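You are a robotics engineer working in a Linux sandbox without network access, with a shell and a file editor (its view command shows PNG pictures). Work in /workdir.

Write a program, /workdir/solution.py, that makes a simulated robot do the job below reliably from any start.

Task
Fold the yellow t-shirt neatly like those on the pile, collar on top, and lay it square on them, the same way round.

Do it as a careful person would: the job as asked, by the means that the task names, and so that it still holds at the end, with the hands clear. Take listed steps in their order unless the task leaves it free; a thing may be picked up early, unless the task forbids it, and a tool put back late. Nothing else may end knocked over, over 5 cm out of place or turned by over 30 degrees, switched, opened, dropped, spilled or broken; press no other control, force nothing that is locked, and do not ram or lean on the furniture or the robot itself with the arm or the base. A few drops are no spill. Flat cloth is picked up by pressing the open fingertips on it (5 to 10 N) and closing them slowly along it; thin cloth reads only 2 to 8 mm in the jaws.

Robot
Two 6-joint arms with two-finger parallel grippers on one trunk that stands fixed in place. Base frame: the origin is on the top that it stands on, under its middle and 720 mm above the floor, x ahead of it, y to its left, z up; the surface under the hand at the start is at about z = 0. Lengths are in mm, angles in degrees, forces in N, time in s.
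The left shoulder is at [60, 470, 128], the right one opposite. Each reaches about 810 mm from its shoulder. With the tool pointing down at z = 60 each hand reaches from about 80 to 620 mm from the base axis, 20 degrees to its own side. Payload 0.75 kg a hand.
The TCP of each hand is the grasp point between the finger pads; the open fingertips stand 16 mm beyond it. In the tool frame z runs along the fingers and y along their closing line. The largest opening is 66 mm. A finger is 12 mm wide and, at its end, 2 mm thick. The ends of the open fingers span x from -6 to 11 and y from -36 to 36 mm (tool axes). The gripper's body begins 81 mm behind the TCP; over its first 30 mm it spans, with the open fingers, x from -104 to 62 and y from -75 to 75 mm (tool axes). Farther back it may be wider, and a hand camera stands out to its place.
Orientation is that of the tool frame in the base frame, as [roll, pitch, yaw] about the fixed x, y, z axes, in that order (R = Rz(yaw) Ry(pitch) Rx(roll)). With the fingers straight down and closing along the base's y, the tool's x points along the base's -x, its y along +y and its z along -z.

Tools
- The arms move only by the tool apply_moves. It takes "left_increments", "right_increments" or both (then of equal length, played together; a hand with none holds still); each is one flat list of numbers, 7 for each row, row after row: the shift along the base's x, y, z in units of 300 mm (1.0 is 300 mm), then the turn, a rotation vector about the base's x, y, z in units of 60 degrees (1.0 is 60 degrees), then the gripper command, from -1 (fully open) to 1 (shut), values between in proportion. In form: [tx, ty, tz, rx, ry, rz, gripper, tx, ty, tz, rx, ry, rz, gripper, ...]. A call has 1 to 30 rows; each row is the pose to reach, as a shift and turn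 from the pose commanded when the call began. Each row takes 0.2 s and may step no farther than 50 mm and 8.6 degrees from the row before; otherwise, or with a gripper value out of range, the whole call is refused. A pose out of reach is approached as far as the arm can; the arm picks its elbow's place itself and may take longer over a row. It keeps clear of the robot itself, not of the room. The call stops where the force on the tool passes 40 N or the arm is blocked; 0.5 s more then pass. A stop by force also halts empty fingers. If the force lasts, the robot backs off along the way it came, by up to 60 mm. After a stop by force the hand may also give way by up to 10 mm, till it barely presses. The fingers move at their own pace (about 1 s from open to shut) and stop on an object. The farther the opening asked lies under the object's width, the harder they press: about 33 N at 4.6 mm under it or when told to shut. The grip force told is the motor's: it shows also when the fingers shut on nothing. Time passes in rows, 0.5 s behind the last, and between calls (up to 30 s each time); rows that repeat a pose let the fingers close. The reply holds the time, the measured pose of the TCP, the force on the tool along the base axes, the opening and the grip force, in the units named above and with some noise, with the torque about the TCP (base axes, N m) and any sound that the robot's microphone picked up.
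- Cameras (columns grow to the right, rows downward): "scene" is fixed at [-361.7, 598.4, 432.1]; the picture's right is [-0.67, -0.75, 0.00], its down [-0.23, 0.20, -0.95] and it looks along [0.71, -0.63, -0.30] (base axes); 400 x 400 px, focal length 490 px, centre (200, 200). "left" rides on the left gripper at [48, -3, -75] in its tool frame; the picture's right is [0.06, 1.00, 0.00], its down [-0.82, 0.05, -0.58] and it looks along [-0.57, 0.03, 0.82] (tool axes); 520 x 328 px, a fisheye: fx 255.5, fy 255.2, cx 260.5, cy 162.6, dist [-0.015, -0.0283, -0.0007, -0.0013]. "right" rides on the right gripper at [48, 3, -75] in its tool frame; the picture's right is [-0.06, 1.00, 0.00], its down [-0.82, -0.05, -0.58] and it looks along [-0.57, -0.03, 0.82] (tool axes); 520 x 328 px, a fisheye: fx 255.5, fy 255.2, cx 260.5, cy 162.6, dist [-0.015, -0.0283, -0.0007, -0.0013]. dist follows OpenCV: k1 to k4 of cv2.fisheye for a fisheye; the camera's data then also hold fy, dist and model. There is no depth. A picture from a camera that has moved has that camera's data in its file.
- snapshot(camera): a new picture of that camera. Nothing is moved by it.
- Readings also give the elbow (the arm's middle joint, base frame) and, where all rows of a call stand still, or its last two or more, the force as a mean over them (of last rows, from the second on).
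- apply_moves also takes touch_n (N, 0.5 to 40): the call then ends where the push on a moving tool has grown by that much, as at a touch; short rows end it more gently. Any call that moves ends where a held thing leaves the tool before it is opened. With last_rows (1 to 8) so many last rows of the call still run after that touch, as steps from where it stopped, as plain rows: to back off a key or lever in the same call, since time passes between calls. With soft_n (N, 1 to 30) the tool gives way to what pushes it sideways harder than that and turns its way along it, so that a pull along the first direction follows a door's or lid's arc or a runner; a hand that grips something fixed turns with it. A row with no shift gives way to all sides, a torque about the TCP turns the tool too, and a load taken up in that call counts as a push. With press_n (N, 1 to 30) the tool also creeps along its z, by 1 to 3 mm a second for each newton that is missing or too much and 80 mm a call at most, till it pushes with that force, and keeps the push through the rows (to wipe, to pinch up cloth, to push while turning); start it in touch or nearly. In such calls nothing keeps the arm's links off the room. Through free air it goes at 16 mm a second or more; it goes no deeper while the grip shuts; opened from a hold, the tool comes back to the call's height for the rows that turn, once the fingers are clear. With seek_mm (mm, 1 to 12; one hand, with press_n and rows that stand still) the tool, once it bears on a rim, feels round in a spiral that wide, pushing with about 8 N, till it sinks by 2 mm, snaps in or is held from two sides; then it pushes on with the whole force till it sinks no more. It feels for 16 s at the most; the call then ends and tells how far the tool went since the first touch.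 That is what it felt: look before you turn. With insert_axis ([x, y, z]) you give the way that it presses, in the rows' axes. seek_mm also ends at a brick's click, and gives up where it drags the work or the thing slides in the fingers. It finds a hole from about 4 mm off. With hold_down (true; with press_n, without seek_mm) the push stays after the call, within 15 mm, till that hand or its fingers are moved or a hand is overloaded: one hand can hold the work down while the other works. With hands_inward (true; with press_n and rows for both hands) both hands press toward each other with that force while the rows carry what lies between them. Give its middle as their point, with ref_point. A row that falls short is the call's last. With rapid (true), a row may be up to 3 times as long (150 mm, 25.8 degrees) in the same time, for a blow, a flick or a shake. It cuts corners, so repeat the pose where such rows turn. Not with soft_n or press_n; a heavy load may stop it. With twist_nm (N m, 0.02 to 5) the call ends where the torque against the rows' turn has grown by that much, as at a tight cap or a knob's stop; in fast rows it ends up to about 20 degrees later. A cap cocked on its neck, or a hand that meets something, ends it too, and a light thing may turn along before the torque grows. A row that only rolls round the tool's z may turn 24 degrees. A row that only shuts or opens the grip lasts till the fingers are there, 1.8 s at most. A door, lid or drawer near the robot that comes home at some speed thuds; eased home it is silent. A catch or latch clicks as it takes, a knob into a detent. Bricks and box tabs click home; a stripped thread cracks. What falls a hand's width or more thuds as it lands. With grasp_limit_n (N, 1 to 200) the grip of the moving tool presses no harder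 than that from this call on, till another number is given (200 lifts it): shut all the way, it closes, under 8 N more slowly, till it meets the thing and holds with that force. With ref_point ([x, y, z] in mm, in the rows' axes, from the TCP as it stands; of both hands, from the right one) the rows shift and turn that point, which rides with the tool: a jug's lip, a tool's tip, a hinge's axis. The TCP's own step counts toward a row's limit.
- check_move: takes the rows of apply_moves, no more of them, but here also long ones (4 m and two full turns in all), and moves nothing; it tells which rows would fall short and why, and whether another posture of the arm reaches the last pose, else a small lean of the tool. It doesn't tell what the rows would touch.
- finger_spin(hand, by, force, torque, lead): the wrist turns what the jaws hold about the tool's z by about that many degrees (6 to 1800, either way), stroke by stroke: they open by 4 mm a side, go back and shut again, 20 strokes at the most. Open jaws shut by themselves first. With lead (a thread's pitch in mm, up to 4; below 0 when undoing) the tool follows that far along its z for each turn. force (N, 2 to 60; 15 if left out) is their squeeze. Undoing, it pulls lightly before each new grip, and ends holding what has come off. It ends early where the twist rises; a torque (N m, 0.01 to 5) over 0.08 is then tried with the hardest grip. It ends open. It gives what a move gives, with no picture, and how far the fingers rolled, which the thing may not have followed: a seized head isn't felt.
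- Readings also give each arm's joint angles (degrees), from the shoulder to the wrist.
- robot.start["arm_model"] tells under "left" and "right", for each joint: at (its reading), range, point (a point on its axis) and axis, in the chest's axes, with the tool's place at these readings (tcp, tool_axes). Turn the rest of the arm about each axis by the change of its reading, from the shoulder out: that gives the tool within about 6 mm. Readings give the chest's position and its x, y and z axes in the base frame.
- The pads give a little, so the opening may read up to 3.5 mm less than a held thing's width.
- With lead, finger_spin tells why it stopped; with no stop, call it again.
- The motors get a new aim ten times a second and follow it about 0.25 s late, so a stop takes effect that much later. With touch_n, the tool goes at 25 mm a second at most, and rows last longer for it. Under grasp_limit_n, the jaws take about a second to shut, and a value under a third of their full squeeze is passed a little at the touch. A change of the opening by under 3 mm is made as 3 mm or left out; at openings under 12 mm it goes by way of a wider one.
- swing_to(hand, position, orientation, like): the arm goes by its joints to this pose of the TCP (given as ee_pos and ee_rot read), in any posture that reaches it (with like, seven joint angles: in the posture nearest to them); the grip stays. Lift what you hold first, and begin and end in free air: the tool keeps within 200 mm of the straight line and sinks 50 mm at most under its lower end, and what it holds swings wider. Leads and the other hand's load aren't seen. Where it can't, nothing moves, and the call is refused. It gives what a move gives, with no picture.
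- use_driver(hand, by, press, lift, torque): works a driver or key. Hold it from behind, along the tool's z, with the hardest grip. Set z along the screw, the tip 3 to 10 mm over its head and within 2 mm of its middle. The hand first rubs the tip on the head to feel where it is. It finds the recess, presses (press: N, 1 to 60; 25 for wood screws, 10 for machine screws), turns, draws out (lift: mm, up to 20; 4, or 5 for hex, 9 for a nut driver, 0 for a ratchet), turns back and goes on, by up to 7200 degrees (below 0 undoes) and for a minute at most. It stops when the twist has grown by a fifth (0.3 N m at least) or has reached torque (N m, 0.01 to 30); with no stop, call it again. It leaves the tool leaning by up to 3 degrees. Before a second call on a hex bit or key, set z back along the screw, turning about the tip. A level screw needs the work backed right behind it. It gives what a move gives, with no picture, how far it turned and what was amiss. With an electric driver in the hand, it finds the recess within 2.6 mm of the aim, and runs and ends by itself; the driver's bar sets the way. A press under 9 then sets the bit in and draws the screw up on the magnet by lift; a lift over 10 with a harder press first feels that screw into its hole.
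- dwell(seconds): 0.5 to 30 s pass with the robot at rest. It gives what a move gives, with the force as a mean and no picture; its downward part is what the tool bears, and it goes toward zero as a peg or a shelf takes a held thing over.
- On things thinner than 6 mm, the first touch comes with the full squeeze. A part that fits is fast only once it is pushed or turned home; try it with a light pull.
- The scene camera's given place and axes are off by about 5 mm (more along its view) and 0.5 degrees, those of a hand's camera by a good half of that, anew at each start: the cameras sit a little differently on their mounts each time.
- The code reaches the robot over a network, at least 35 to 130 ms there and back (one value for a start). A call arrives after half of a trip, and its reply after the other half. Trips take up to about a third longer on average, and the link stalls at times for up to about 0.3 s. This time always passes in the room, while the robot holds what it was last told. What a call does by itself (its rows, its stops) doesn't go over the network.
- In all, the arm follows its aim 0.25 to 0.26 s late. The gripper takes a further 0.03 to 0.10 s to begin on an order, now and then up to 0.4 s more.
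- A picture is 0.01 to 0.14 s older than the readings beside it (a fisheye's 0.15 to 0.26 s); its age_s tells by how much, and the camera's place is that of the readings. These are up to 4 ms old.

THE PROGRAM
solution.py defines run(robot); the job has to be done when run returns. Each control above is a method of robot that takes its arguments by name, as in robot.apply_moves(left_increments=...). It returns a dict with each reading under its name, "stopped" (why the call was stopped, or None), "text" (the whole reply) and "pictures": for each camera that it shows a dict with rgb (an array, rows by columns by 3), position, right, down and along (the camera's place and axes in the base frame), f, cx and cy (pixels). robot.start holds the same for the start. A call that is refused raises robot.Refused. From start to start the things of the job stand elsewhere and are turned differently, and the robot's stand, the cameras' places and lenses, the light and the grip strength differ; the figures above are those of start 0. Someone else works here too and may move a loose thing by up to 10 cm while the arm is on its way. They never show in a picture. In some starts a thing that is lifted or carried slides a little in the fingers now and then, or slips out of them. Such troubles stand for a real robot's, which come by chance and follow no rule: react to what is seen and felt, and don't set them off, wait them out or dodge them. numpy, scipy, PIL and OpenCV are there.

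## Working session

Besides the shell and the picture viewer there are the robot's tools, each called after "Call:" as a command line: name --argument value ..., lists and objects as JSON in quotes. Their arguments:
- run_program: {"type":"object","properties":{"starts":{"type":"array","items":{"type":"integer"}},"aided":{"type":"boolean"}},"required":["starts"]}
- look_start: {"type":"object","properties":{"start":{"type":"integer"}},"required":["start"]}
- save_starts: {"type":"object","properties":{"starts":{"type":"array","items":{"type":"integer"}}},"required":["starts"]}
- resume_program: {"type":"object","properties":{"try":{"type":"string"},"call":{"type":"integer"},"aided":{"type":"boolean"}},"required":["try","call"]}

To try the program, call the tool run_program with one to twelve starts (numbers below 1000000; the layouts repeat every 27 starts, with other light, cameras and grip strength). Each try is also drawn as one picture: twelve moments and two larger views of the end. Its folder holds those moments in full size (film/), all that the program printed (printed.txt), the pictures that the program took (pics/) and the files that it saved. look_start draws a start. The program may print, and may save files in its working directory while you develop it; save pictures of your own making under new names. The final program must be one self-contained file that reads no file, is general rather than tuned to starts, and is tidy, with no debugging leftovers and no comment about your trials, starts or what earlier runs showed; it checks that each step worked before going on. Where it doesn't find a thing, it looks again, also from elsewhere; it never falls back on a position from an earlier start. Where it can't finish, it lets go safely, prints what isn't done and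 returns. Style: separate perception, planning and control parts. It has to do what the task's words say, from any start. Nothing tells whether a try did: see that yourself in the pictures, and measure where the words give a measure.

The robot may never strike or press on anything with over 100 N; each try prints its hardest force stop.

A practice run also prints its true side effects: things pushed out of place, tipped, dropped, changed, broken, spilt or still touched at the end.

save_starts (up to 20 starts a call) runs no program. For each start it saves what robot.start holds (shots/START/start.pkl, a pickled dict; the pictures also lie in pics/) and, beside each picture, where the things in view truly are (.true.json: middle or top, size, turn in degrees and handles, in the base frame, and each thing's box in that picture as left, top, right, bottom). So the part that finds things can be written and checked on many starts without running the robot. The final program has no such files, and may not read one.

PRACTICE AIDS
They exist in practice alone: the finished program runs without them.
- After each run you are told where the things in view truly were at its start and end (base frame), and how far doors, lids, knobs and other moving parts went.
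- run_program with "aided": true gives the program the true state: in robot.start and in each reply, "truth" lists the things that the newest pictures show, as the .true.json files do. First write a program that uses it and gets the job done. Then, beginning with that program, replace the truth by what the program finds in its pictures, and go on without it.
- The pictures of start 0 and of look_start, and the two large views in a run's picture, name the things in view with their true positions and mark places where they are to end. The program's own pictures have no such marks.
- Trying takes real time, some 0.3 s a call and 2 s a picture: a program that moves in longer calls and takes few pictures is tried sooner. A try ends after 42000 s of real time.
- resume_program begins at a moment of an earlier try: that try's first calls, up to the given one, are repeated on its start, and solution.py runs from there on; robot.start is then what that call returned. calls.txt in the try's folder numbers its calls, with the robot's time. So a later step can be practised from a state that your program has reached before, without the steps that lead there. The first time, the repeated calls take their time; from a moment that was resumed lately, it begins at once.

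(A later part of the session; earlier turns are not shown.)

```bash
cd /workdir && cat src/c_shape.py src/d_planning.py
```

```text
# ---------------------------------------------------------------------------
# Perception: the shirt's shape
# ---------------------------------------------------------------------------

# The pattern of a flat t-shirt about its middle: across to the right, and along to the collar.
HEM = np.array([157.0, -212.0])
ARMPIT = np.array([157.0, 40.0])
CUFF = np.array([197.0, 22.0])
SLEEVE = np.array([240.0, 106.0])
SHOULDER_SEAM = np.array([150.0, 166.0])
COLLAR = np.array([50.0, 209.0])
NECK = np.array([20.0, 200.0])
HEM_INWARD, SLEEVE_INWARD = 135.0, 195.0
PATTERN_CELL, PATTERN_SPAN = 2.0, 600.0


class Pattern:
    """A flat piece of cloth, given by the corners of its right half."""

    def __init__(self, *half):
        corners = np.vstack([half, np.array(half[::-1]) * [-1, 1]])
        size = int(2 * PATTERN_SPAN / PATTERN_CELL)
        cells = ((corners[:, ::-1] + PATTERN_SPAN) / PATTERN_CELL).round().astype(np.int32)
        self.field = PATTERN_CELL * signed_distance(cv2.fillPoly(np.zeros((size, size), np.uint8), [cells], 1) > 0)
        self.points = resample(corners, 14.0)

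    def distance(self, points):
        return lookup(self.field, (points + PATTERN_SPAN) / PATTERN_CELL)


SHIRT = Pattern(HEM, ARMPIT, CUFF, SLEEVE, SHOULDER_SEAM, COLLAR, NECK)
BODY = Pattern(HEM, SHOULDER_SEAM, COLLAR, NECK)


def beyond_fold(points, angle, offset):
    """How far points lie beyond a fold line, and the line's normal."""
    normal = unit(angle)
    return (points * normal).sum(-1, keepdims=True) - np.asarray(offset)[..., None], normal


def folded(points, folds):
    for angle, offset in folds:
        beyond, normal = beyond_fold(points, angle, offset)
        points = points - 2 * np.maximum(beyond, 0.0) * normal
    return points


class Shape:
    """The shirt lying on the table, folded along lines given as (normal's angle, offset).

    The sleeves may be tucked in.
    """

    def __init__(self, centre, toward, folds=()):
        self.frame = Box(np.asarray(centre, float), toward, 0.0, 0.0)
        self.folds = [tuple(fold) for fold in folds]

    def place(self, points):
        return self.frame.place(folded(np.asarray(points, float), self.folds))

    def folded_along(self, fold):
        return Shape(self.frame.centre, self.frame.heading, self.folds + [fold])

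    def corner(self, point, inward, side):
        """A corner of the pattern's right half, or for side -1 its mirror image, on the table."""
        tip, inside = self.place(np.array([point, point + 5.0 * unit(inward)]) * [side, 1])
        return Corner(tip, heading(inside - tip))

    def distance(self, xy, pattern):
        """The signed distance of table points from the folded pattern."""
        points = self.frame.local(xy)[None]
        cut = np.full(points.shape[:-1], -np.inf)
        for angle, offset in reversed(self.folds):
            beyond, normal = beyond_fold(points, angle, offset)
            cut = np.concatenate([np.maximum(cut, beyond[..., 0])] * 2)
            points = np.concatenate([points, points - 2 * beyond * normal])
        return np.maximum(cut, pattern.distance(points)).min(0)

    def errors(self, outline):
        """How far the outline is from this shape, and this shape's edges are outside the outline."""
        points = outline.points[::3]
        return np.r_[np.maximum(self.distance(points, SHIRT), 0.0) + np.minimum(self.distance(points, BODY), 0.0),
                     np.maximum(outline.distance(self.place(BODY.points)), 0.0)]

    def misfit(self, outline):
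        return np.sqrt(np.mean(self.errors(outline) ** 2))

    def fitted(self, outline):
        def shape(values):
            return Shape(values[:2], values[2], values[3:].reshape(-1, 2))
        start = np.r_[self.frame.centre, self.frame.heading, np.ravel(self.folds)]
        return shape(least_squares(lambda values: shape(values).errors(outline), start, x_scale="jac",
                                   loss="soft_l1", f_scale=3.0, max_nfev=25).x)


def find_hem(outline):
    """How well the outline fits a hem that lies spread out with the sides next to it, and the shirt's shape."""
    edges = BODY.points[(BODY.points[:, 1] < -60.0) & (length(np.abs(BODY.points) - np.abs(HEM)) > 30.0)]

    def errors(pose):
        return outline.distance(Shape(pose[:2], pose[2]).place(edges))

    found = [(np.inf, None)]
    for first, second in itertools.permutations(outline.corners(), 2):
        hem, middle = first.point - second.point, (first.point + second.point) / 2
        toward = heading(hem) + 90.0
        if 200.0 < length(hem) < 350.0 and outline.distance(middle + 110.0 * unit(toward)) < -60.0:
            pose = least_squares(errors, np.r_[middle - HEM[1] * unit(toward), toward], loss="soft_l1", f_scale=3.0).x
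            shape = Shape(pose[:2], pose[2])
            stray = np.maximum(shape.distance(outline.points, SHIRT) - 25.0, 0.0)
            found.append((np.sqrt(np.mean(errors(pose) ** 2) + np.mean(stray ** 2)), shape))
    return min(found, key=lambda entry: entry[0])

# ---------------------------------------------------------------------------
# Planning: free space and the hands' paths
# ---------------------------------------------------------------------------

# Balls that cover a hand: place from the fingertips in tool axes, and radius.
HAND_BALLS = np.array([
    [0, -36, -4, 8], [0, 36, -4, 8], [0, -42, -55, 18], [0, 42, -55, 18],
    [0, -52, -112, 26], [0, 0, -112, 28], [0, 52, -112, 26], [45, 0, -100, 22],
    [-76, 0, -130, 32], [-35, 0, -140, 32], [0, 0, -165, 36], [0, 0, -215, 36]], float)
BALL_RADII = np.r_[HAND_BALLS[:, 3], [30.0] * 4]
FINGER_BALLS = 4
POST_FOOT_RADIUS, POST_FOOT_HEIGHT, POST_RADIUS, POST_SLOPE = 55.0, 100.0, 25.0, 0.3
BASE_RADIUS, BASE_HEIGHT = 85.0, 160.0
HOVER = 45.0

# A waypoint: the turn counts from the pinch, the pace is in mm a row, and a rest ends a leg.
Way = namedtuple("Way", "point height turn pace rest", defaults=(0.0, 40.0, False))
Path = namedtuple("Path", "tips tools")
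Carry = namedtuple("Carry", "corners paths paces rests")


def balls(links):
    hand = links.tip[..., None, :] + HAND_BALLS[:, :3] @ np.swapaxes(links.tool, -1, -2)
    share = np.array([0.15, 0.3, 0.45, 0.6])[:, None]
    forearm = links.wrist[..., None, :] * (1 - share) + links.elbow[..., None, :] * share
    return np.concatenate([hand, forearm], -2)


def gap_between(first, second):
    """The free distance between two hands' balls."""
    distances = length(first[..., :, None, :] - second[..., None, :, :])
    return (distances - BALL_RADII[:, None] - BALL_RADII).min((-1, -2))


class Room:
    """What the hands keep clear of: the table, the robot's post, and once seen the walls and the pile."""

    def __init__(self):
        self.walls = None
        self.pile, self.pile_top = None, 0.0

    def wall_distance(self, xy):
        if self.walls is None:
            return np.full(np.shape(xy)[:-1], np.inf)
        normals, distances = self.walls
        return (distances - xy @ normals.T).min(-1)

    def surface(self, xy, margin=0.0):
        if self.pile is None:
            return np.zeros(np.shape(xy)[:-1])
        return self.pile_top * (self.pile.distance(xy) < margin)

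    def clearance(self, centres):
        """The least free distance round a hand's balls; only the fingers may touch down."""
        xy, z = centres[..., :2], centres[..., 2]
        foot = np.maximum(length(xy) - POST_FOOT_RADIUS, z - POST_FOOT_HEIGHT)
        post = length(xy + np.maximum(z - 80.0, 0.0)[..., None] * [POST_SLOPE, 0.0]) - POST_RADIUS
        bases = [np.maximum(length(xy - SHOULDER[hand][:2]) - BASE_RADIUS, z - BASE_HEIGHT) for hand in HANDS]
        free = np.min([self.wall_distance(xy), foot, post, *bases], 0) - BALL_RADII - 10.0
        above = z - self.surface(xy, BALL_RADII) - BALL_RADII
        return np.minimum(free.min(-1), above[..., FINGER_BALLS:].min(-1))


class Planner:
    """Chooses how the hands stand to pinch the cloth and how they lean as they carry it."""

    LEANS = np.arange(0.0, 101.0, 5.0)

    def __init__(self, arms, room):
        self.arms, self.room = arms, room

    def feasible(self, hand, tips, tools):
        joints = self.arms[hand].joints(tips, tools)
        return (joint_margin(joints) > 0) & (self.room.clearance(self.balls(hand, joints)) > 0)

    def balls(self, hand, joints):
        return balls(self.arms[hand].links(joints))

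    def stances(self, hand, corner, floor):
        """The yaws and tilts in which the hand can pinch a spot, best first, with their costs."""
        skew, flip, tilt = (grid.ravel() for grid in np.meshgrid(
            np.arange(-90.0, 90.0, 10.0), [0.0, 180.0], np.arange(-42.0, 43.0, 7.0)))
        yaw = corner.inward + skew + flip
        tools = tool_axes(yaw, tilt[:, None] * unit(yaw))
        usable = np.all([self.feasible(hand, at_height(corner.point, floor + z), tools) for z in (0.0, HOVER)], 0)
        cost = (np.abs(skew) + np.maximum(np.abs(skew) - 45.0, 0.0) + 0.5 * np.abs(tilt)
                + 0.08 * flip)
        order = np.flatnonzero(usable)[np.argsort(cost[usable])]
        return [(cost[i], yaw[i], tilt[i]) for i in order]

    def path(self, hand, tips, turns, yaw, tilt, least_lean):
        """The path through `tips` that leans the tool outward as little as the arm allows, or None."""
        travelled = np.r_[0.0, np.cumsum(length(np.diff(tips, axis=0)))]
        kept = np.clip(1.0 - travelled / 300.0, 0.0, 1.0)[:, None] * tilt * unit(yaw)
        radial = unit(outward(hand, tips))
        tools = tool_axes((yaw + turns)[:, None], kept[:, None] + self.LEANS[:, None] * radial[:, None])
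        lean = self.LEANS + (kept * radial).sum(-1, keepdims=True)
        cost = np.where(self.feasible(hand, tips[:, None], tools),
                        self.LEANS + 3.0 * np.maximum(least_lean - lean, 0.0), np.inf)
        change = np.abs(self.LEANS[:, None] - self.LEANS)
        change = np.where(change <= 10.0, change ** 2, np.inf)
        total, choices = np.where(self.LEANS == 0.0, 0.0, np.inf), []
        for row in cost[1:]:
            choices.append((total + change).argmin(1))
            total = (total + change).min(1) + row
        if not np.isfinite(total.min()):
            return None
        steps = [total.argmin()]
        for choice in reversed(choices):
            steps.append(choice[steps[-1]])
        leans = ndimage.uniform_filter1d(ndimage.maximum_filter1d(self.LEANS[steps[::-1]], 3), 3)
        leans[0] = 0.0
        path = Path(tips, tool_axes(yaw + turns, kept + leans[:, None] * radial))
        joints = self.arms[hand].joints(*path)
        return path if np.abs(np.diff(joints, axis=0)).max() < 30.0 and joint_margin(joints).min() > -3.0 else None

    def carry(self, corners, ways):
        """Plan pinching at `corners` and going along `ways`; the last leg is that of the opened hands."""
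        floors = {hand: float(self.room.surface(corner.point)) for hand, corner in corners.items()}
        marks = {hand: np.array([[*corners[hand].point, floors[hand], 0.0]]
                                + [[*way.point, way.height, way.turn] for way in ways[hand]]) for hand in corners}
        stretches = np.max([length(np.diff(mark, axis=0) * [1, 1, 1, 3]) for mark in marks.values()], 0)
        counts = np.ceil(stretches / 20.0 + 1e-6).astype(int)
        stops = np.r_[0, np.cumsum(counts)]
        samples = {hand: np.stack([np.interp(np.arange(stops[-1] + 1), stops, column) for column in mark.T], -1)
                   for hand, mark in marks.items()}
        lead = next(iter(ways.values()))
        paces = np.repeat([way.pace for way in lead], counts)
        rests = [0] + [stop for stop, way in zip(stops[1:], lead) if way.rest]
        known = {}

        def option(hand, stance, least_lean):
            key = (hand, stance, least_lean)
            if key not in known:
                known[key] = self.path(hand, samples[hand][:, :3], samples[hand][:, 3], *stance[1:], least_lean)
            return known[key]

        stances = [self.stances(hand, corners[hand], floors[hand])[:60] for hand in corners]
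        for choice in sorted(itertools.product(*stances), key=lambda pair: sum(stance[0] for stance in pair)):
            for least_lean in (0.0, 30.0)[:len(corners)]:
                paths = {}
                for hand, stance in zip(corners, choice):
                    paths[hand] = option(hand, stance, least_lean)
                    if paths[hand] is None:
                        break
                else:
                    if self.apart(paths):
                        return Carry(corners, paths, paces, rests)
        raise Unreachable("the hands cannot reach that far")

    def apart(self, paths):
        centres = [self.balls(hand, self.arms[hand].joints(*path)) for hand, path in paths.items()]
        return len(centres) < 2 or gap_between(*centres).min() > 8.0

    def travel(self, starts, goals):
        """Joint paths through free air, with the hands' spin timed so that it hits nothing."""
        share = np.linspace(0.0, 1.0, 41)[:, None]
        options = {}
        for hand in HANDS:
            timings = [np.hstack([share] * 5 + [spin]) for spin in
                       (share, np.minimum(2 * share, 1.0), np.maximum(2 * share - 1, 0.0))]
            options[hand] = [starts[hand] + timing * (goals.get(hand, starts[hand]) - starts[hand])
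                             for timing in timings]

        def room_left(pair):
            centres = [self.balls(hand, joints) for hand, joints in zip(HANDS, pair)]
            return min(10.0, gap_between(*centres).min(), *(self.room.clearance(c).min() for c in centres))

        best = max(itertools.product(*options.values()), key=room_left)
        return {hand: joints for hand, joints in zip(HANDS, best) if hand in goals}, room_left(best)


def view_pose(hand, tip, lean, spin):
    toward = outward(hand, tip)
    return np.array(tip, float), tool_axes(toward + SIDE[hand] * spin, lean * unit(toward))


# ---------------------------------------------------------------------------
# Planning: what to do with the cloth
# ---------------------------------------------------------------------------

REACH = 725.0
PINCH_DEPTH = 14.0
SLEEVE_GAP = 446.0
SLEEVE_HANG, HEM_HANG = 315.0, 410.0
LET_GO, RETREAT = 9.0, 75.0


def choose_placement(room, width):
    """Where the flat shirt is to lie so that the hands reach all its folds with most to spare."""
    x, y, toward = (grid.ravel() for grid in np.meshgrid(
        np.arange(240.0, 480.0, 8.0), np.arange(-20.0, 240.0, 8.0), np.arange(85.0, 128.0, 2.5)))
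    centres = np.stack([x, y], -1)
    axes = unit(np.stack([toward - 90.0, toward], -1))

    def place(*points):
        return centres[:, None] + np.array(points) @ axes

    def reach(hand, *points):
        return REACH - length(place(*points) - SHOULDER[hand][:2])

    near = np.array([-1, 1])
    hem, sleeve = HEM + PINCH_DEPTH * unit(HEM_INWARD), SLEEVE + PINCH_DEPTH * unit(SLEEVE_INWARD)
    hung = hem + [0.0, HEM_HANG + 20.0]
    outline = place(*SHIRT.points[::3])
    margins = [reach("right", hem, hem * near), reach("left", sleeve),
               reach("left", [width / 2 - 12.0, hem[1]]) + 15.0, reach("right", [12.0 - width / 2, 185.0]),
               room.wall_distance(place(hem, sleeve)) - 45.0,
               room.pile.distance(outline) - 5.0, room.pile.distance(place(hem * near)) - 45.0,
               length(outline) - POST_FOOT_RADIUS - 20.0, length(place(sleeve * near)) - 125.0,
               reach("right", hung * near) - 10.0]
    best = np.hstack(margins).min(1).argmax()
    return Shape(centres[best], toward[best])


def letting_go(point, floor, turn, pace=25.0):
    return [Way(point, floor + LET_GO, turn, pace, True), Way(point, floor + RETREAT, turn, 40.0, True)]


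def dragging(room, corner, escape, extra_turn):
    """Pull a corner out toward `escape`, let the shirt hang from it and trail it over the table."""
    start = np.array([260.0, -10.0])
    toward = next((angle for angle in np.arange(50.0, 90.0, 2.0)
                   if room.wall_distance(start + 470.0 * unit(angle)) > 110.0), 90.0)
    turn = wrap(toward + 180.0 - corner.inward) + extra_turn
    clear = corner.point + 80.0 * unit(escape)
    floor = float(room.surface(corner.point))
    return [Way(corner.point + 20.0 * unit(escape), floor + 35.0), Way(clear, floor + 100.0),
            Way(0.8 * clear + 0.2 * start, 300.0, 0.4 * turn, 45.0), Way(start, 520.0, turn, 45.0, True),
            Way(start + 60.0 * unit(toward), 450.0, turn, 35.0), Way(start + 430.0 * unit(toward), 60.0, turn, 45.0),
            *letting_go(start + 470.0 * unit(toward), 0.0, turn)]


def laying(room, starts, ends, toward, hang, drag):
    """Lift the cloth until it hangs free, and lay it down along `toward` with the hands at `ends`."""
    def span(corners):
        points = [corners[hand].point for hand in HANDS if hand in corners]
        return np.mean(points, 0), 90.0 + wrap(heading(points[0] - points[-1]) - 90.0), length(points[0] - points[-1])

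    floor = float(max(room.surface(end.point, 30.0) for end in ends.values()))
    run_up = (hang + drag - 20.0) * unit(toward)
    first, last = span(starts), span({hand: end._replace(point=end.point - run_up) for hand, end in ends.items()})
    ways = {}
    for hand, start in starts.items():
        end, to_other = ends[hand], 90.0 + 90.0 * SIDE[hand]
        turn = wrap(end.inward - start.inward)
        if len(starts) == 2:
            turn = last[1] - first[1] + wrap(end.inward - last[1] - to_other) - wrap(start.inward - first[1] - to_other)

        def on_the_way(share, rise):
            middle, across, gap = (a + share * (b - a) for a, b in zip(first, last))
            return Way(middle + SIDE[hand] * gap / 2 * unit(across), floor + rise * (hang + 25.0), share * turn, 45.0,
                       share == 1.0)

        ways[hand] = [Way(start.point, float(room.surface(start.point)) + 40.0, 0.0, 30.0),
                      *(on_the_way(*stage) for stage in ((0.15, 0.55), (0.35, 0.9), (0.57, 1), (0.8, 1), (1, 1))),
                      Way(end.point - run_up + 40.0 * unit(toward), floor + hang - 25.0, turn, 30.0),
                      Way(end.point - (drag + 25.0) * unit(toward), floor + 40.0, turn),
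                      *letting_go(end.point, floor, turn)]
    return ways


def folding(start, end, floor):
    """A low arc that rolls the cloth over from one point to another."""
    span = length(end - start)
    top = min(30.0 + 0.25 * span, 85.0)
    arc = [(0.06, 0.55), (0.25, 0.9), (0.5, 1.0), (0.75, 0.85), (0.93, 0.45)]
    return [Way(start + share * (end - start), floor + rise * top, 0.0, 32.0) for share, rise in arc] \
        + letting_go(end, floor, 0.0, 20.0)
```

```bash
cd /workdir && cat src/e_control.py
```

```text
# ---------------------------------------------------------------------------
# Control
# ---------------------------------------------------------------------------

# Camera stations of both hands: fingertips, outward lean, spin.
LOOK = [(((420, 200, 370), 25, 160), ((420, -150, 350), 28, 160)),
        (((220, 190, 300), 15, 150), ((170, -200, 310), 15, 150)),
        (((440, 100, 360), 35, 125), ((440, -120, 370), 35, 125))]
LOOK_AGAIN = [(((330, 120, 360), 25, 160), ((330, -150, 350), 25, 160)),
              (((400, 200, 280), 0, 90), ((400, -170, 280), 0, 90)),
              (((110, 180, 240), 25, 160), ((110, -180, 280), 25, 160)),
              (((-20, 270, 250), 12, 125), ((-20, -270, 280), 12, 125))]
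SURVEY = [(((420, 130, 180), 35, 90), ((420, -150, 180), 35, 90)),
          (((400, 200, 200), 0, 0), ((400, -170, 200), 0, 0)),
          (((410, 190, 250), 10, -80), ((410, -170, 250), 10, -80))]

ROW_SHIFT, ROW_TURN, CALL_ROWS = 46.0, 8.0, 30
PINCH_OPENING = 46.0
HOLDING_WIDTH = 1.0


def tcp(links):
    return links.tip - TCP_TO_TIP * links.tool[..., 2]


def subdivided(rows, parts):
    steps = np.arange((len(rows) - 1) * parts + 1) / parts
    return np.stack([np.interp(steps, np.arange(len(rows)), column) for column in rows.T], -1)


def press_depth(hand, point):
    """How far to aim under the cloth for a push of some 8 N: the arm is softer the farther it reaches."""
    return np.clip(length(point[:2] - SHOULDER[hand][:2]) / 100.0, 2.5, 7.0)


class Hands:
    """Moves both arms along joint paths, pinches and releases, and takes pictures."""

    def __init__(self, robot, room):
        self.robot, self.room, self.reading = robot, room, robot.start
        self.arms = {hand: Arm(hand) for hand in HANDS}
        self.planner = Planner(self.arms, room)
        self.aims = {hand: self.joints(hand) for hand in HANDS}
        self.openings = dict.fromkeys(HANDS, FULL_OPENING)
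        self.adrift = set(HANDS)
        self.fingers = {}

    def joints(self, hand):
        mirror = -SIDE[hand]
        return np.delete(self.reading[hand + "_joint angles"], 2) * [mirror, 1, 1, mirror, 1, mirror]

    def tip(self, hand):
        return self.arms[hand].links(self.joints(hand)).tip

    def holding(self, hand):
        return self.reading[hand + "_grip_width"] > HOLDING_WIDTH

    def play(self, rows):
        """Send rows of joint angles, in as many calls as they need."""
        while len(next(iter(rows.values()))):
            increments = {}
            for hand, joints in rows.items():
                origin, links = forward(hand, self.aims[hand]), forward(hand, joints[:CALL_ROWS])
                grip = np.full(len(links.tip), 1.0 - 2.0 * self.openings[hand] / FULL_OPENING)
                increments[hand] = np.c_[(tcp(links) - tcp(origin)) / 300.0,
                                         rotation_between(origin.tool, links.tool) / 60.0, grip]
            turned = np.max([length(values[:, 3:6]) for values in increments.values()], 0) * 60.0
            count = np.argmax(np.r_[turned, 180.0] > 170.0)
            self.reading = self.robot.apply_moves(**{hand + "_increments": values[:count].ravel().tolist()
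                                                     for hand, values in increments.items()})
            if self.reading["stopped"] or "out of reach" in self.reading["text"]:
                self.aims.update({hand: self.joints(hand) for hand in rows})
                self.adrift.update(rows)
                raise Setback(self.reading["stopped"] or "a hand fell short of its path")
            self.aims.update({hand: joints[count - 1] for hand, joints in rows.items()})
            rows = {hand: joints[count:] for hand, joints in rows.items()}

    def follow(self, paths, paces=ROW_SHIFT, wait_before=0, wait_after=0):
        """Go from the present aims along joint paths of equal length."""
        paths = {hand: subdivided(np.vstack([self.aims[hand], joints]), 4) for hand, joints in paths.items()}
        paces, needs = np.repeat(paces, 4) if np.ndim(paces) else paces, []
        for hand, joints in paths.items():
            links = forward(hand, joints)
            needs += [length(np.diff(tcp(links), axis=0)) / np.minimum(paces, ROW_SHIFT),
                      length(rotation_between(links.tool[:-1], links.tool[1:])) / ROW_TURN]
        clock = np.r_[0.0, np.cumsum(np.max(needs, 0) + 1e-6)]
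        ticks = np.linspace(0.0, clock[-1], int(np.ceil(clock[-1])) + 1)[1:]
        ticks = np.r_[[0.0] * wait_before, ticks, [clock[-1]] * wait_after]
        self.play({hand: np.stack([np.interp(ticks, clock, column) for column in joints.T], -1)
                   for hand, joints in paths.items()})

    def travel(self, goals, descents=None):
        """Go through free air with open hands, and let the arms come to rest."""
        paths, room_left = self.planner.travel(self.aims, goals)
        if room_left < 0.0 and len(goals) == 2:
            for order in itertools.permutations(HANDS):
                halfway = {**self.aims, order[0]: goals[order[0]]}
                if min(self.planner.travel(self.aims, {order[0]: goals[order[0]]})[1],
                       self.planner.travel(halfway, goals)[1]) > room_left:
                    self.travel({order[0]: goals[order[0]]})
                    paths, _ = self.planner.travel(self.aims, goals)
                    break
        if descents:
            paths = {hand: np.vstack([joints, np.linspace(goals[hand], descents[hand], 5)])
                     for hand, joints in paths.items()}
        self.openings.update(dict.fromkeys(goals, FULL_OPENING))
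        self.follow(paths, wait_after=3)

    def bend_elbows(self):
        """Get a stretched arm to bend the usual way: with the wrist at its limit it cannot bend the other."""
        for hand in HANDS:
            joints = self.aims[hand].copy()
            if joints[2] < 20.0:
                joints[2], joints[4] = max(joints[2], 11.2), 126.0
                self.follow({hand: np.linspace(joints, joints + [0, -15, 30, 0, 0, 0], 10)}, 20.0)

    def anchor(self):
        """Tell the robot the aims outright, where its own may have come to differ from them."""
        for hand in sorted(self.adrift):
            links = forward(hand, self.aims[hand])
            angles = Rotation.from_matrix(links.tool).as_euler("xyz", degrees=True)
            self.reading = self.robot.swing_to(hand=hand, position=tcp(links).tolist(), orientation=angles.tolist(),
                                               like=list(self.reading[hand + "_joint angles"]))
        self.adrift.clear()

    def view(self, hand):
        return View(self.arms[hand], self.robot.snapshot(camera=hand)["pictures"][hand], self.joints(hand))

    def views(self, stations):
        views = []
        for station in stations:
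            self.travel({hand: self.arms[hand].joints(*view_pose(hand, *pose)) for hand, pose in zip(HANDS, station)})
            views += [self.view(hand) for hand in HANDS]
        for view in views:
            self.fingers[view.arm.hand] = self.fingers.get(view.arm.hand, True) & ~view.open
        self.anchor()
        return views

    def pinch(self, poses, corners, height):
        """Look closely, press the open fingertips on the cloth and shut them. Returns the corrections."""
        hovers = {hand: self.arms[hand].joints(tip + HOVER * UP, tool) for hand, (tip, tool) in poses.items()}
        self.travel({hand: joints - [0, 8, 0, 0, 0, 0] for hand, joints in hovers.items()}, hovers)
        shifts, lags, goals, depths = {}, {}, {}, {}
        for hand, (tip, _) in poses.items():
            spot = close_look(self.view(hand), self.fingers[hand], corners[hand], height)
            shifts[hand], depths[hand] = at_height(spot - tip[:2], 0.0), press_depth(hand, tip)
            lags[hand] = self.tip(hand) - (tip + HOVER * UP)
            goals[hand] = tip + shifts[hand] - lags[hand] - depths[hand] * UP
        self.openings.update(dict.fromkeys(poses, PINCH_OPENING))
        heights, paces = np.array([25.0, 12.0, 0.0]), np.array([25.0, 13.0, 12.0])
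        for _ in range(5):
            self.follow({hand: self.arms[hand].joints(goals[hand] + heights[:, None] * UP, tool)
                         for hand, (_, tool) in poses.items()}, paces)
            held_up = {hand: (self.tip(hand) - goals[hand] - lags[hand])[2] for hand in poses}
            if all(held_up[hand] > 0.55 * depths[hand] for hand in poses):
                break
            for hand in poses:
                goals[hand] = goals[hand] - (depths[hand] - held_up[hand]) * UP
            heights, paces = np.zeros(1), 12.0
        self.openings.update(dict.fromkeys(poses, 0.0))
        self.play({hand: self.aims[hand][None] for hand in poses})
        if not all(self.holding(hand) for hand in poses):
            raise Setback("the fingers caught no cloth")
        return shifts

    def carry(self, plan, height):
        """Pinch the cloth, take it along the planned paths, and let go before their last leg."""
        poses = {hand: (path.tips[0], path.tools[0]) for hand, path in plan.paths.items()}
        shifts = self.pinch(poses, plan.corners, height)
        paths = {hand: self.arms[hand].joints(path.tips + shifts[hand], path.tools)
                 for hand, path in plan.paths.items()}
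        for first, last in zip(plan.rests, plan.rests[1:]):
            releasing = last == plan.rests[-1]
            if releasing:
                self.openings.update(dict.fromkeys(paths, PINCH_OPENING))
            self.follow({hand: joints[first + 1:last + 1] for hand, joints in paths.items()},
                        plan.paces[first:last], wait_before=int(releasing))
            if not all(self.holding(hand) for hand in paths):
                raise Setback("the cloth slipped out of the fingers")

    def upright(self, hand, height):
        """Joint angles that put the hand at a height over its spot, as upright as it can stand there."""
        links = self.arms[hand].links(self.aims[hand])
        tip = at_height(links.tip[:2], height + self.room.surface(links.tip[:2], 40.0))
        toward = outward(hand, tip)
        tools = tool_axes(toward - self.aims[hand][5], Planner.LEANS[:, None] * unit(toward))
        usable = self.planner.feasible(hand, tip, tools)
        return self.arms[hand].joints(tip, tools[usable.argmax()]) if usable.any() else self.aims[hand]

    def let_go(self):
        """Put down whatever the hands hold and lift them clear."""
        shut = [hand for hand in HANDS if self.openings[hand] == 0.0]
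        high = [hand for hand in shut if self.holding(hand) and self.tip(hand)[2] > 90.0]
        if high:
            self.follow({hand: np.linspace(self.aims[hand], self.upright(hand, 70.0), 20) for hand in high})
        self.openings.update(dict.fromkeys(shut, PINCH_OPENING))
        self.follow({hand: self.aims[hand] - np.linspace(0.0, 8.0 * (self.tip(hand)[2] < 150.0), 5)[:, None]
                     * [0, 1, 0, 0, 0, 0] for hand in HANDS}, wait_before=1)
```

```bash
cd /workdir && cat src/f_job.py src/z_a.py
```

```text
# ---------------------------------------------------------------------------
# The job
# ---------------------------------------------------------------------------

STEP_LIMIT = 24
FITS, ROUGHLY_FITS = 6.0, 16.0
FRONT_SEAM = 0.02


class Job:
    """Looks at the shirt, decides on the next step and has the hands do it."""

    FOLD_END = 1
    TWO_HANDS = True

    def __init__(self, robot):
        self.room = Room()
        self.hands = Hands(robot, self.room)
        self.reference = self.placement = None
        self.expected = []
        self.dragged = None
        self.stacked = False

    def survey(self):
        self.hands.bend_elbows()
        views = self.hands.views(LOOK + LOOK_AGAIN + SURVEY)
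        calibrate(self.hands.arms, views)
        self.reference = table_texture(views)
        self.room.walls = find_walls(views)
        self.room.pile, self.room.pile_top = find_pile(views)
        self.placement = choose_placement(self.room, self.room.pile.width)

    def views(self, stations):
        views = self.hands.views(stations)
        for view in views:
            register(view, self.reference)
        return views

    def look(self, height):
        views = self.views(LOOK)
        try:
            outline = Outline(views, height)
            if outline.poorly_seen < 0.02:
                return outline
        except Setback:
            pass
        return Outline(views + self.views(LOOK_AGAIN), height)

    def attempt(self, outline, options):
        """Carry out the first of the options, pairs of corners and ways, that the hands can reach."""
        for corners, ways in options:
            try:
                plan = self.hands.planner.carry(corners, ways)
            except Unreachable:
                continue
            self.hands.carry(plan, outline.height)
            return corners, ways
        raise Unreachable("the hands cannot reach the shirt as it lies")

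    def drag(self, outline):
        """Hang the shirt from one corner and trail it out on the table."""
        def awkwardness(corner):
            return corner.angle + 0.8 * abs(wrap(outward("left", outline.centre) - corner.inward))

        corners = [outline.corner_near(*corner[:2]) for corner in sorted(outline.corners(), key=awkwardness)]
        options = (({hand: corner}, {hand: dragging(self.room, corner, corner.inward + 180.0 + swerve, more)})
                   for hand in HANDS[:1] for corner in corners
                   for swerve in (0.0, -45.0, 45.0, -90.0, 90.0) for more in (0.0, 360.0, -360.0))
        _, ways = self.attempt(outline, options)
        self.dragged = ways["left"][-1].point

    def lay_by_ends(self, outline, corners, gap):
        """Hold the shirt by two corners so far apart, and lay it out away from the robot."""
        starts = dict(zip(HANDS, sorted(corners, key=lambda corner: -corner.point[1])))
        pile_side = max(self.room.pile.place([side * self.room.pile.width / 2, self.room.pile.length / 2])[1]
                        for side in (1, -1))
        middle = np.array([min(self.room.wall_distance(np.array([300.0, 0.0])) + 225.0, 590.0),
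                           np.clip(pile_side + 185.0, 70.0, 130.0)])
        ends = {hand: Corner(middle + [0.0, SIDE[hand] * gap / 2], -105.0 * SIDE[hand], 90.0) for hand in HANDS}
        self.attempt(outline, ((starts, laying(self.room, starts, ends, 0.0, SLEEVE_HANG, drag))
                               for drag in (90.0, 40.0, 0.0)))

    def lay_by_hem(self, outline, shape, corners, turn_over):
        """Hold the shirt by its hem corners, and lay it flat in its place."""
        frame, gap = self.placement.frame, length(corners[0].point - corners[1].point) - 2.0
        ends = [Corner(frame.place([side * gap / 2, HEM[1] + 10.0]), frame.heading + 45.0 * side, 90.0)
                for side in (1, -1)]
        if turn_over:
            ends.reverse()
        orders = sorted(([0, 1], [1, 0]), key=lambda order: -corners[order[0]].point[1])
        pairs = [[{hand: pair[i] for hand, i in zip(HANDS, order)} for pair in (corners, ends)] for order in orders]
        self.expected = [self.placement]
        self.attempt(outline, ((starts, laying(self.room, starts, ends, frame.heading + 180.0, HEM_HANG, drag))
                               for drag in (70.0, 45.0, 20.0, -10.0) for starts, ends in pairs))

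    def spread(self, outline, dragged):
        """Take the next step toward a shirt that lies flat."""
        shape = fit_shape(outline, 1)
        try:
            if shape.misfit(outline) < ROUGHLY_FITS and dragged is None:
                hem = open_pair(shape, outline, HEM, HEM_INWARD)
                if hem and length(hem[0].point - hem[1].point) > 230.0:
                    return self.lay_by_hem(outline, shape, hem, True)
                sleeves = open_pair(shape, outline, SLEEVE, SLEEVE_INWARD)
                if sleeves:
                    return self.lay_by_ends(outline, sleeves, SLEEVE_GAP)
            if dragged is not None:
                corners = outline.corners()
                apex = min(corners, key=lambda corner: length(corner.point - dragged))
                tail = max(corners, key=lambda corner: length(corner.point - apex.point))
                ends = [outline.corner_near(*corner[:2]) for corner in (apex, tail)]
                return self.lay_by_ends(outline, ends, min(length(ends[0].point - ends[1].point) + 10.0, SLEEVE_GAP))
        except Unreachable:
            pass
        self.drag(outline)

    def fold_side(self, outline, shape, side):
        corners = {"left": shape.corner(SLEEVE, SLEEVE_INWARD, side), "right": shape.corner(HEM, HEM_INWARD, side)}
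        if outline.distance(shape.place((SLEEVE + ARMPIT) / 2 * [side, 1])) > 0.0:
            corners["left"] = shape.corner(SHOULDER_SEAM, 205.0, side)
        corners = {hand: outline.corner_near(*corner[:2]) for hand, corner in corners.items()}
        fold = (90.0 - 90.0 * side, self.room.pile.width / 2 + 2.0)
        ways = {hand: folding(corner.point, shape.frame.place(folded(shape.frame.local(corner.point), [fold])), 3.0)
                for hand, corner in corners.items()}
        self.expected = [shape.folded_along(fold), shape]
        self.attempt(outline, [(corners, ways)])

    def end_corners(self, outline, box, end):
        """The two corners at one end of a folded shirt, keyed by the side they are on."""
        return {side: outline.corner_near(box.place([side * box.width / 2, end * box.length / 2]),
                                          box.heading + 180.0 * (end > 0) + 45.0 * side * -end)
                for side in (1, -1)}

    def fold_half(self, outline, shape):
        box = Box.around(outline.points, shape.frame.heading)
        starts, ends = self.end_corners(outline, box, self.FOLD_END), self.end_corners(outline, box, -self.FOLD_END)
        options = []
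        for side in (1, -1):
            sides = {"left": side, "right": -side}
            options.append(({hand: starts[side] for hand, side in sides.items()},
                            {hand: folding(starts[side].point, ends[side].point, 6.0)
                             for hand, side in sides.items()}))
        half = (90.0 * self.FOLD_END, -7.0 * self.FOLD_END)
        self.expected = [shape.folded_along(half), shape]
        self.attempt(outline, options)

    def stack(self, outline, shape):
        box = Box.around(outline.points, shape.frame.heading + 180.0 * (self.FOLD_END > 0))
        pile = self.room.pile
        target = Box(pile.centre, pile.heading, box.width, box.length)
        options = []
        if self.TWO_HANDS:
            corners = self.end_corners(outline, box, 1)
            flip = self.FOLD_END
            starts = {"left": corners[-flip], "right": corners[flip]}
            ends = {hand: Corner(target.place(box.local(corner.point) * [flip, 1]),
                                 target.heading + flip * wrap(corner.inward - box.heading), 90.0)
                    for hand, corner in starts.items()}
            hang = box.length / 2 + np.mean([box.local(corner.point)[1] for corner in starts.values()])
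            options += [(starts, laying(self.room, starts, ends, target.heading, hang, drag)) for drag in (15.0, -10.0)]
        along = np.arange(box.length / 2, 0.0, -1.0)
        neck = along[np.argmax(outline.distance(box.place(np.c_[0 * along, along])) < 0)] - 12.0
        starts = {"right": Corner(box.place([0.0, neck]), box.heading + 90.0, 180.0)}
        ends = {"right": Corner(target.place([0.0, neck]), target.heading + 90.0 * self.FOLD_END, 180.0)}
        options.append((starts, laying(self.room, starts, ends, target.heading, box.length / 2 + neck, 15.0)))
        self.attempt(outline, options)
        self.stacked = True

    def recognise(self, outline):
        """The shirt's shape if it lies as expected after the last step, as before it, or flat."""
        shapes = [shape.fitted(outline) for shape in self.expected]
        shapes = [fit for fit, shape in zip(shapes, self.expected) if fit.misfit(outline) < FITS
                  and np.abs(np.subtract(fit.folds, shape.folds)).max(initial=0.0) < 25.0]
        if shapes:
            return shapes[0]
        shape = fit_shape(outline, 0)
        shape = Shape(shape.frame.centre, shape.frame.heading).fitted(outline)
        return shape if shape.misfit(outline) < FITS else None

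    def face_up(self, outline, shape):
        top = shape.frame.place([0.0, COLLAR[1]])
        return neckline_strength(outline.views, "yellow", top, shape.frame.heading, 3.0) > FRONT_SEAM

    def recover(self):
        for _ in range(3):
            try:
                return self.hands.let_go()
            except (Setback, self.hands.robot.Refused) as trouble:
                print("Setback:", trouble)

    def check_stack(self):
        outline = self.look(self.room.pile_top + 5.0)
        pile = self.room.pile
        box, seam = collar_box(outline.views, "yellow", outline.points, self.room.pile_top + 15.0)
        print("on the pile:", pile.local(box.centre), wrap(box.heading - pile.heading), box.width, box.length, seam)
        return True

    def step(self):
        """Take one step; True once the job is done."""
        if self.placement is None:
            return self.survey()
        if self.stacked:
            return self.check_stack()
        outline = self.look(3.0 + 1.5 * len(self.expected[0].folds) if self.expected else 3.0)
        shape = self.recognise(outline)
        dragged, self.dragged, self.expected = self.dragged, None, [shape] if shape else []
        if shape is None:
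            self.spread(outline, dragged)
        elif not shape.folds and self.face_up(outline, shape):
            self.lay_by_hem(outline, shape, open_pair(shape, outline, HEM, HEM_INWARD), True)
        elif len(shape.folds) < 2:
            self.fold_side(outline, shape, 1 - 2 * len(shape.folds))
        elif len(shape.folds) == 2:
            self.fold_half(outline, shape)
        else:
            self.stack(outline, shape)



def run(robot):
    job = Job(robot)
    for _ in range(STEP_LIMIT):
        try:
            if job.step():
                print("The yellow t-shirt lies folded on the pile.")
                return
        except (Setback, robot.Refused) as trouble:
            print("Setback:", trouble)
            job.recover()
    print("Not done: the yellow t-shirt does not lie neatly folded on the pile.")

import sys; sys.path.insert(0,'/workdir/dev')
import rec,time,traceback
print=rec.log
STARTS=[0,2,3,4,5,6,10,15,17,21,22,1]
FITS=8.0
class Dev(Job):
    def recognise(self,outline):
        for e in self.expected:
            f=e.fitted(outline); print(' expected misfit',round(e.misfit(outline),1),'->',round(f.misfit(outline),1),f.frame,np.array(f.folds).ravel())
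        s=Job.recognise(self,outline); print(' truth',self.hands.robot.Y)
        if s: print(' shape',round(s.misfit(outline),1),s.frame,np.array(s.folds).ravel())
        elif self.expected and self.expected[0].folds and self.expected[0].fitted(outline).misfit(outline)<14: s=self.expected[0].fitted(outline); print(' forced')
        return s
    def face_up(self,outline,shape):
        print(' seam',neckline_strength(outline.views,"yellow",shape.frame.place([0.0,COLLAR[1]]),shape.frame.heading,3.0))
        oc=np.array(self.hands.robot.Y['own_corners'])[:,:2]
        return shape.frame.local(oc[0])[0]<0
    def look(self,height):
        o=Job.look(self,height)
        rec.dump(dict(kind='look',n=self.hands.robot.n,height=height,nviews=len(o.views),play=[v.play for v in o.views],errors={h:a.errors for h,a in self.hands.arms.items()},points=o.points,truth=self.hands.robot.Y,pile=tuple(self.room.pile),top=self.room.pile_top,walls=self.room.walls))
        return o
    def check_stack(self):
        self.hands.robot.snapshot(camera='scene')
        return Job.check_stack(self)
def traced(name):
    f=getattr(Job,name)
    def g(self,*a,**k):
        print('STEP',name,'call',self.hands.robot.n,'real',round(time.time()-self.hands.robot.t0)); self.hands.robot.tag=name; return f(self,*a,**k)
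    setattr(Job,name,g)
for name in('drag','lay_by_hem','lay_by_ends','fold_side','fold_half','stack'): traced(name)
_carry=Hands.carry
def carry(self,plan,height):
    rec.dump(dict(kind='plan',n=self.robot.n,tag=self.robot.tag,paths={h:tuple(p) for h,p in plan.paths.items()},rests=plan.rests,corners={h:tuple(c) for h,c in plan.corners.items()})); return _carry(self,plan,height)
Hands.carry=carry
_close=close_look
def close_look(view,fingers,corner,height):
    s=_close(view,fingers,corner,height); print('  shift',s-corner.point); return s
def run(robot):
    R=rec.Rec(robot); i=rec.layout(robot); k=STARTS.index(i) if i in STARTS else i
    Job.FOLD_END,Job.TWO_HANDS=[(1,True),(-1,True),(1,True),(1,False)][k%4]
    print('layout',i,Job.FOLD_END,Job.TWO_HANDS)
    job=Dev(R)
    for n in range(14):
        if time.time()-R.t0>4800 and not job.stacked: print('out of time'); job.look(3.); break
        try:
            if job.step(): return
        except (Setback,robot.Refused) as e:
            print('SETBACK',e); job.recover()
        except Exception:
            print(traceback.format_exc()); return
```

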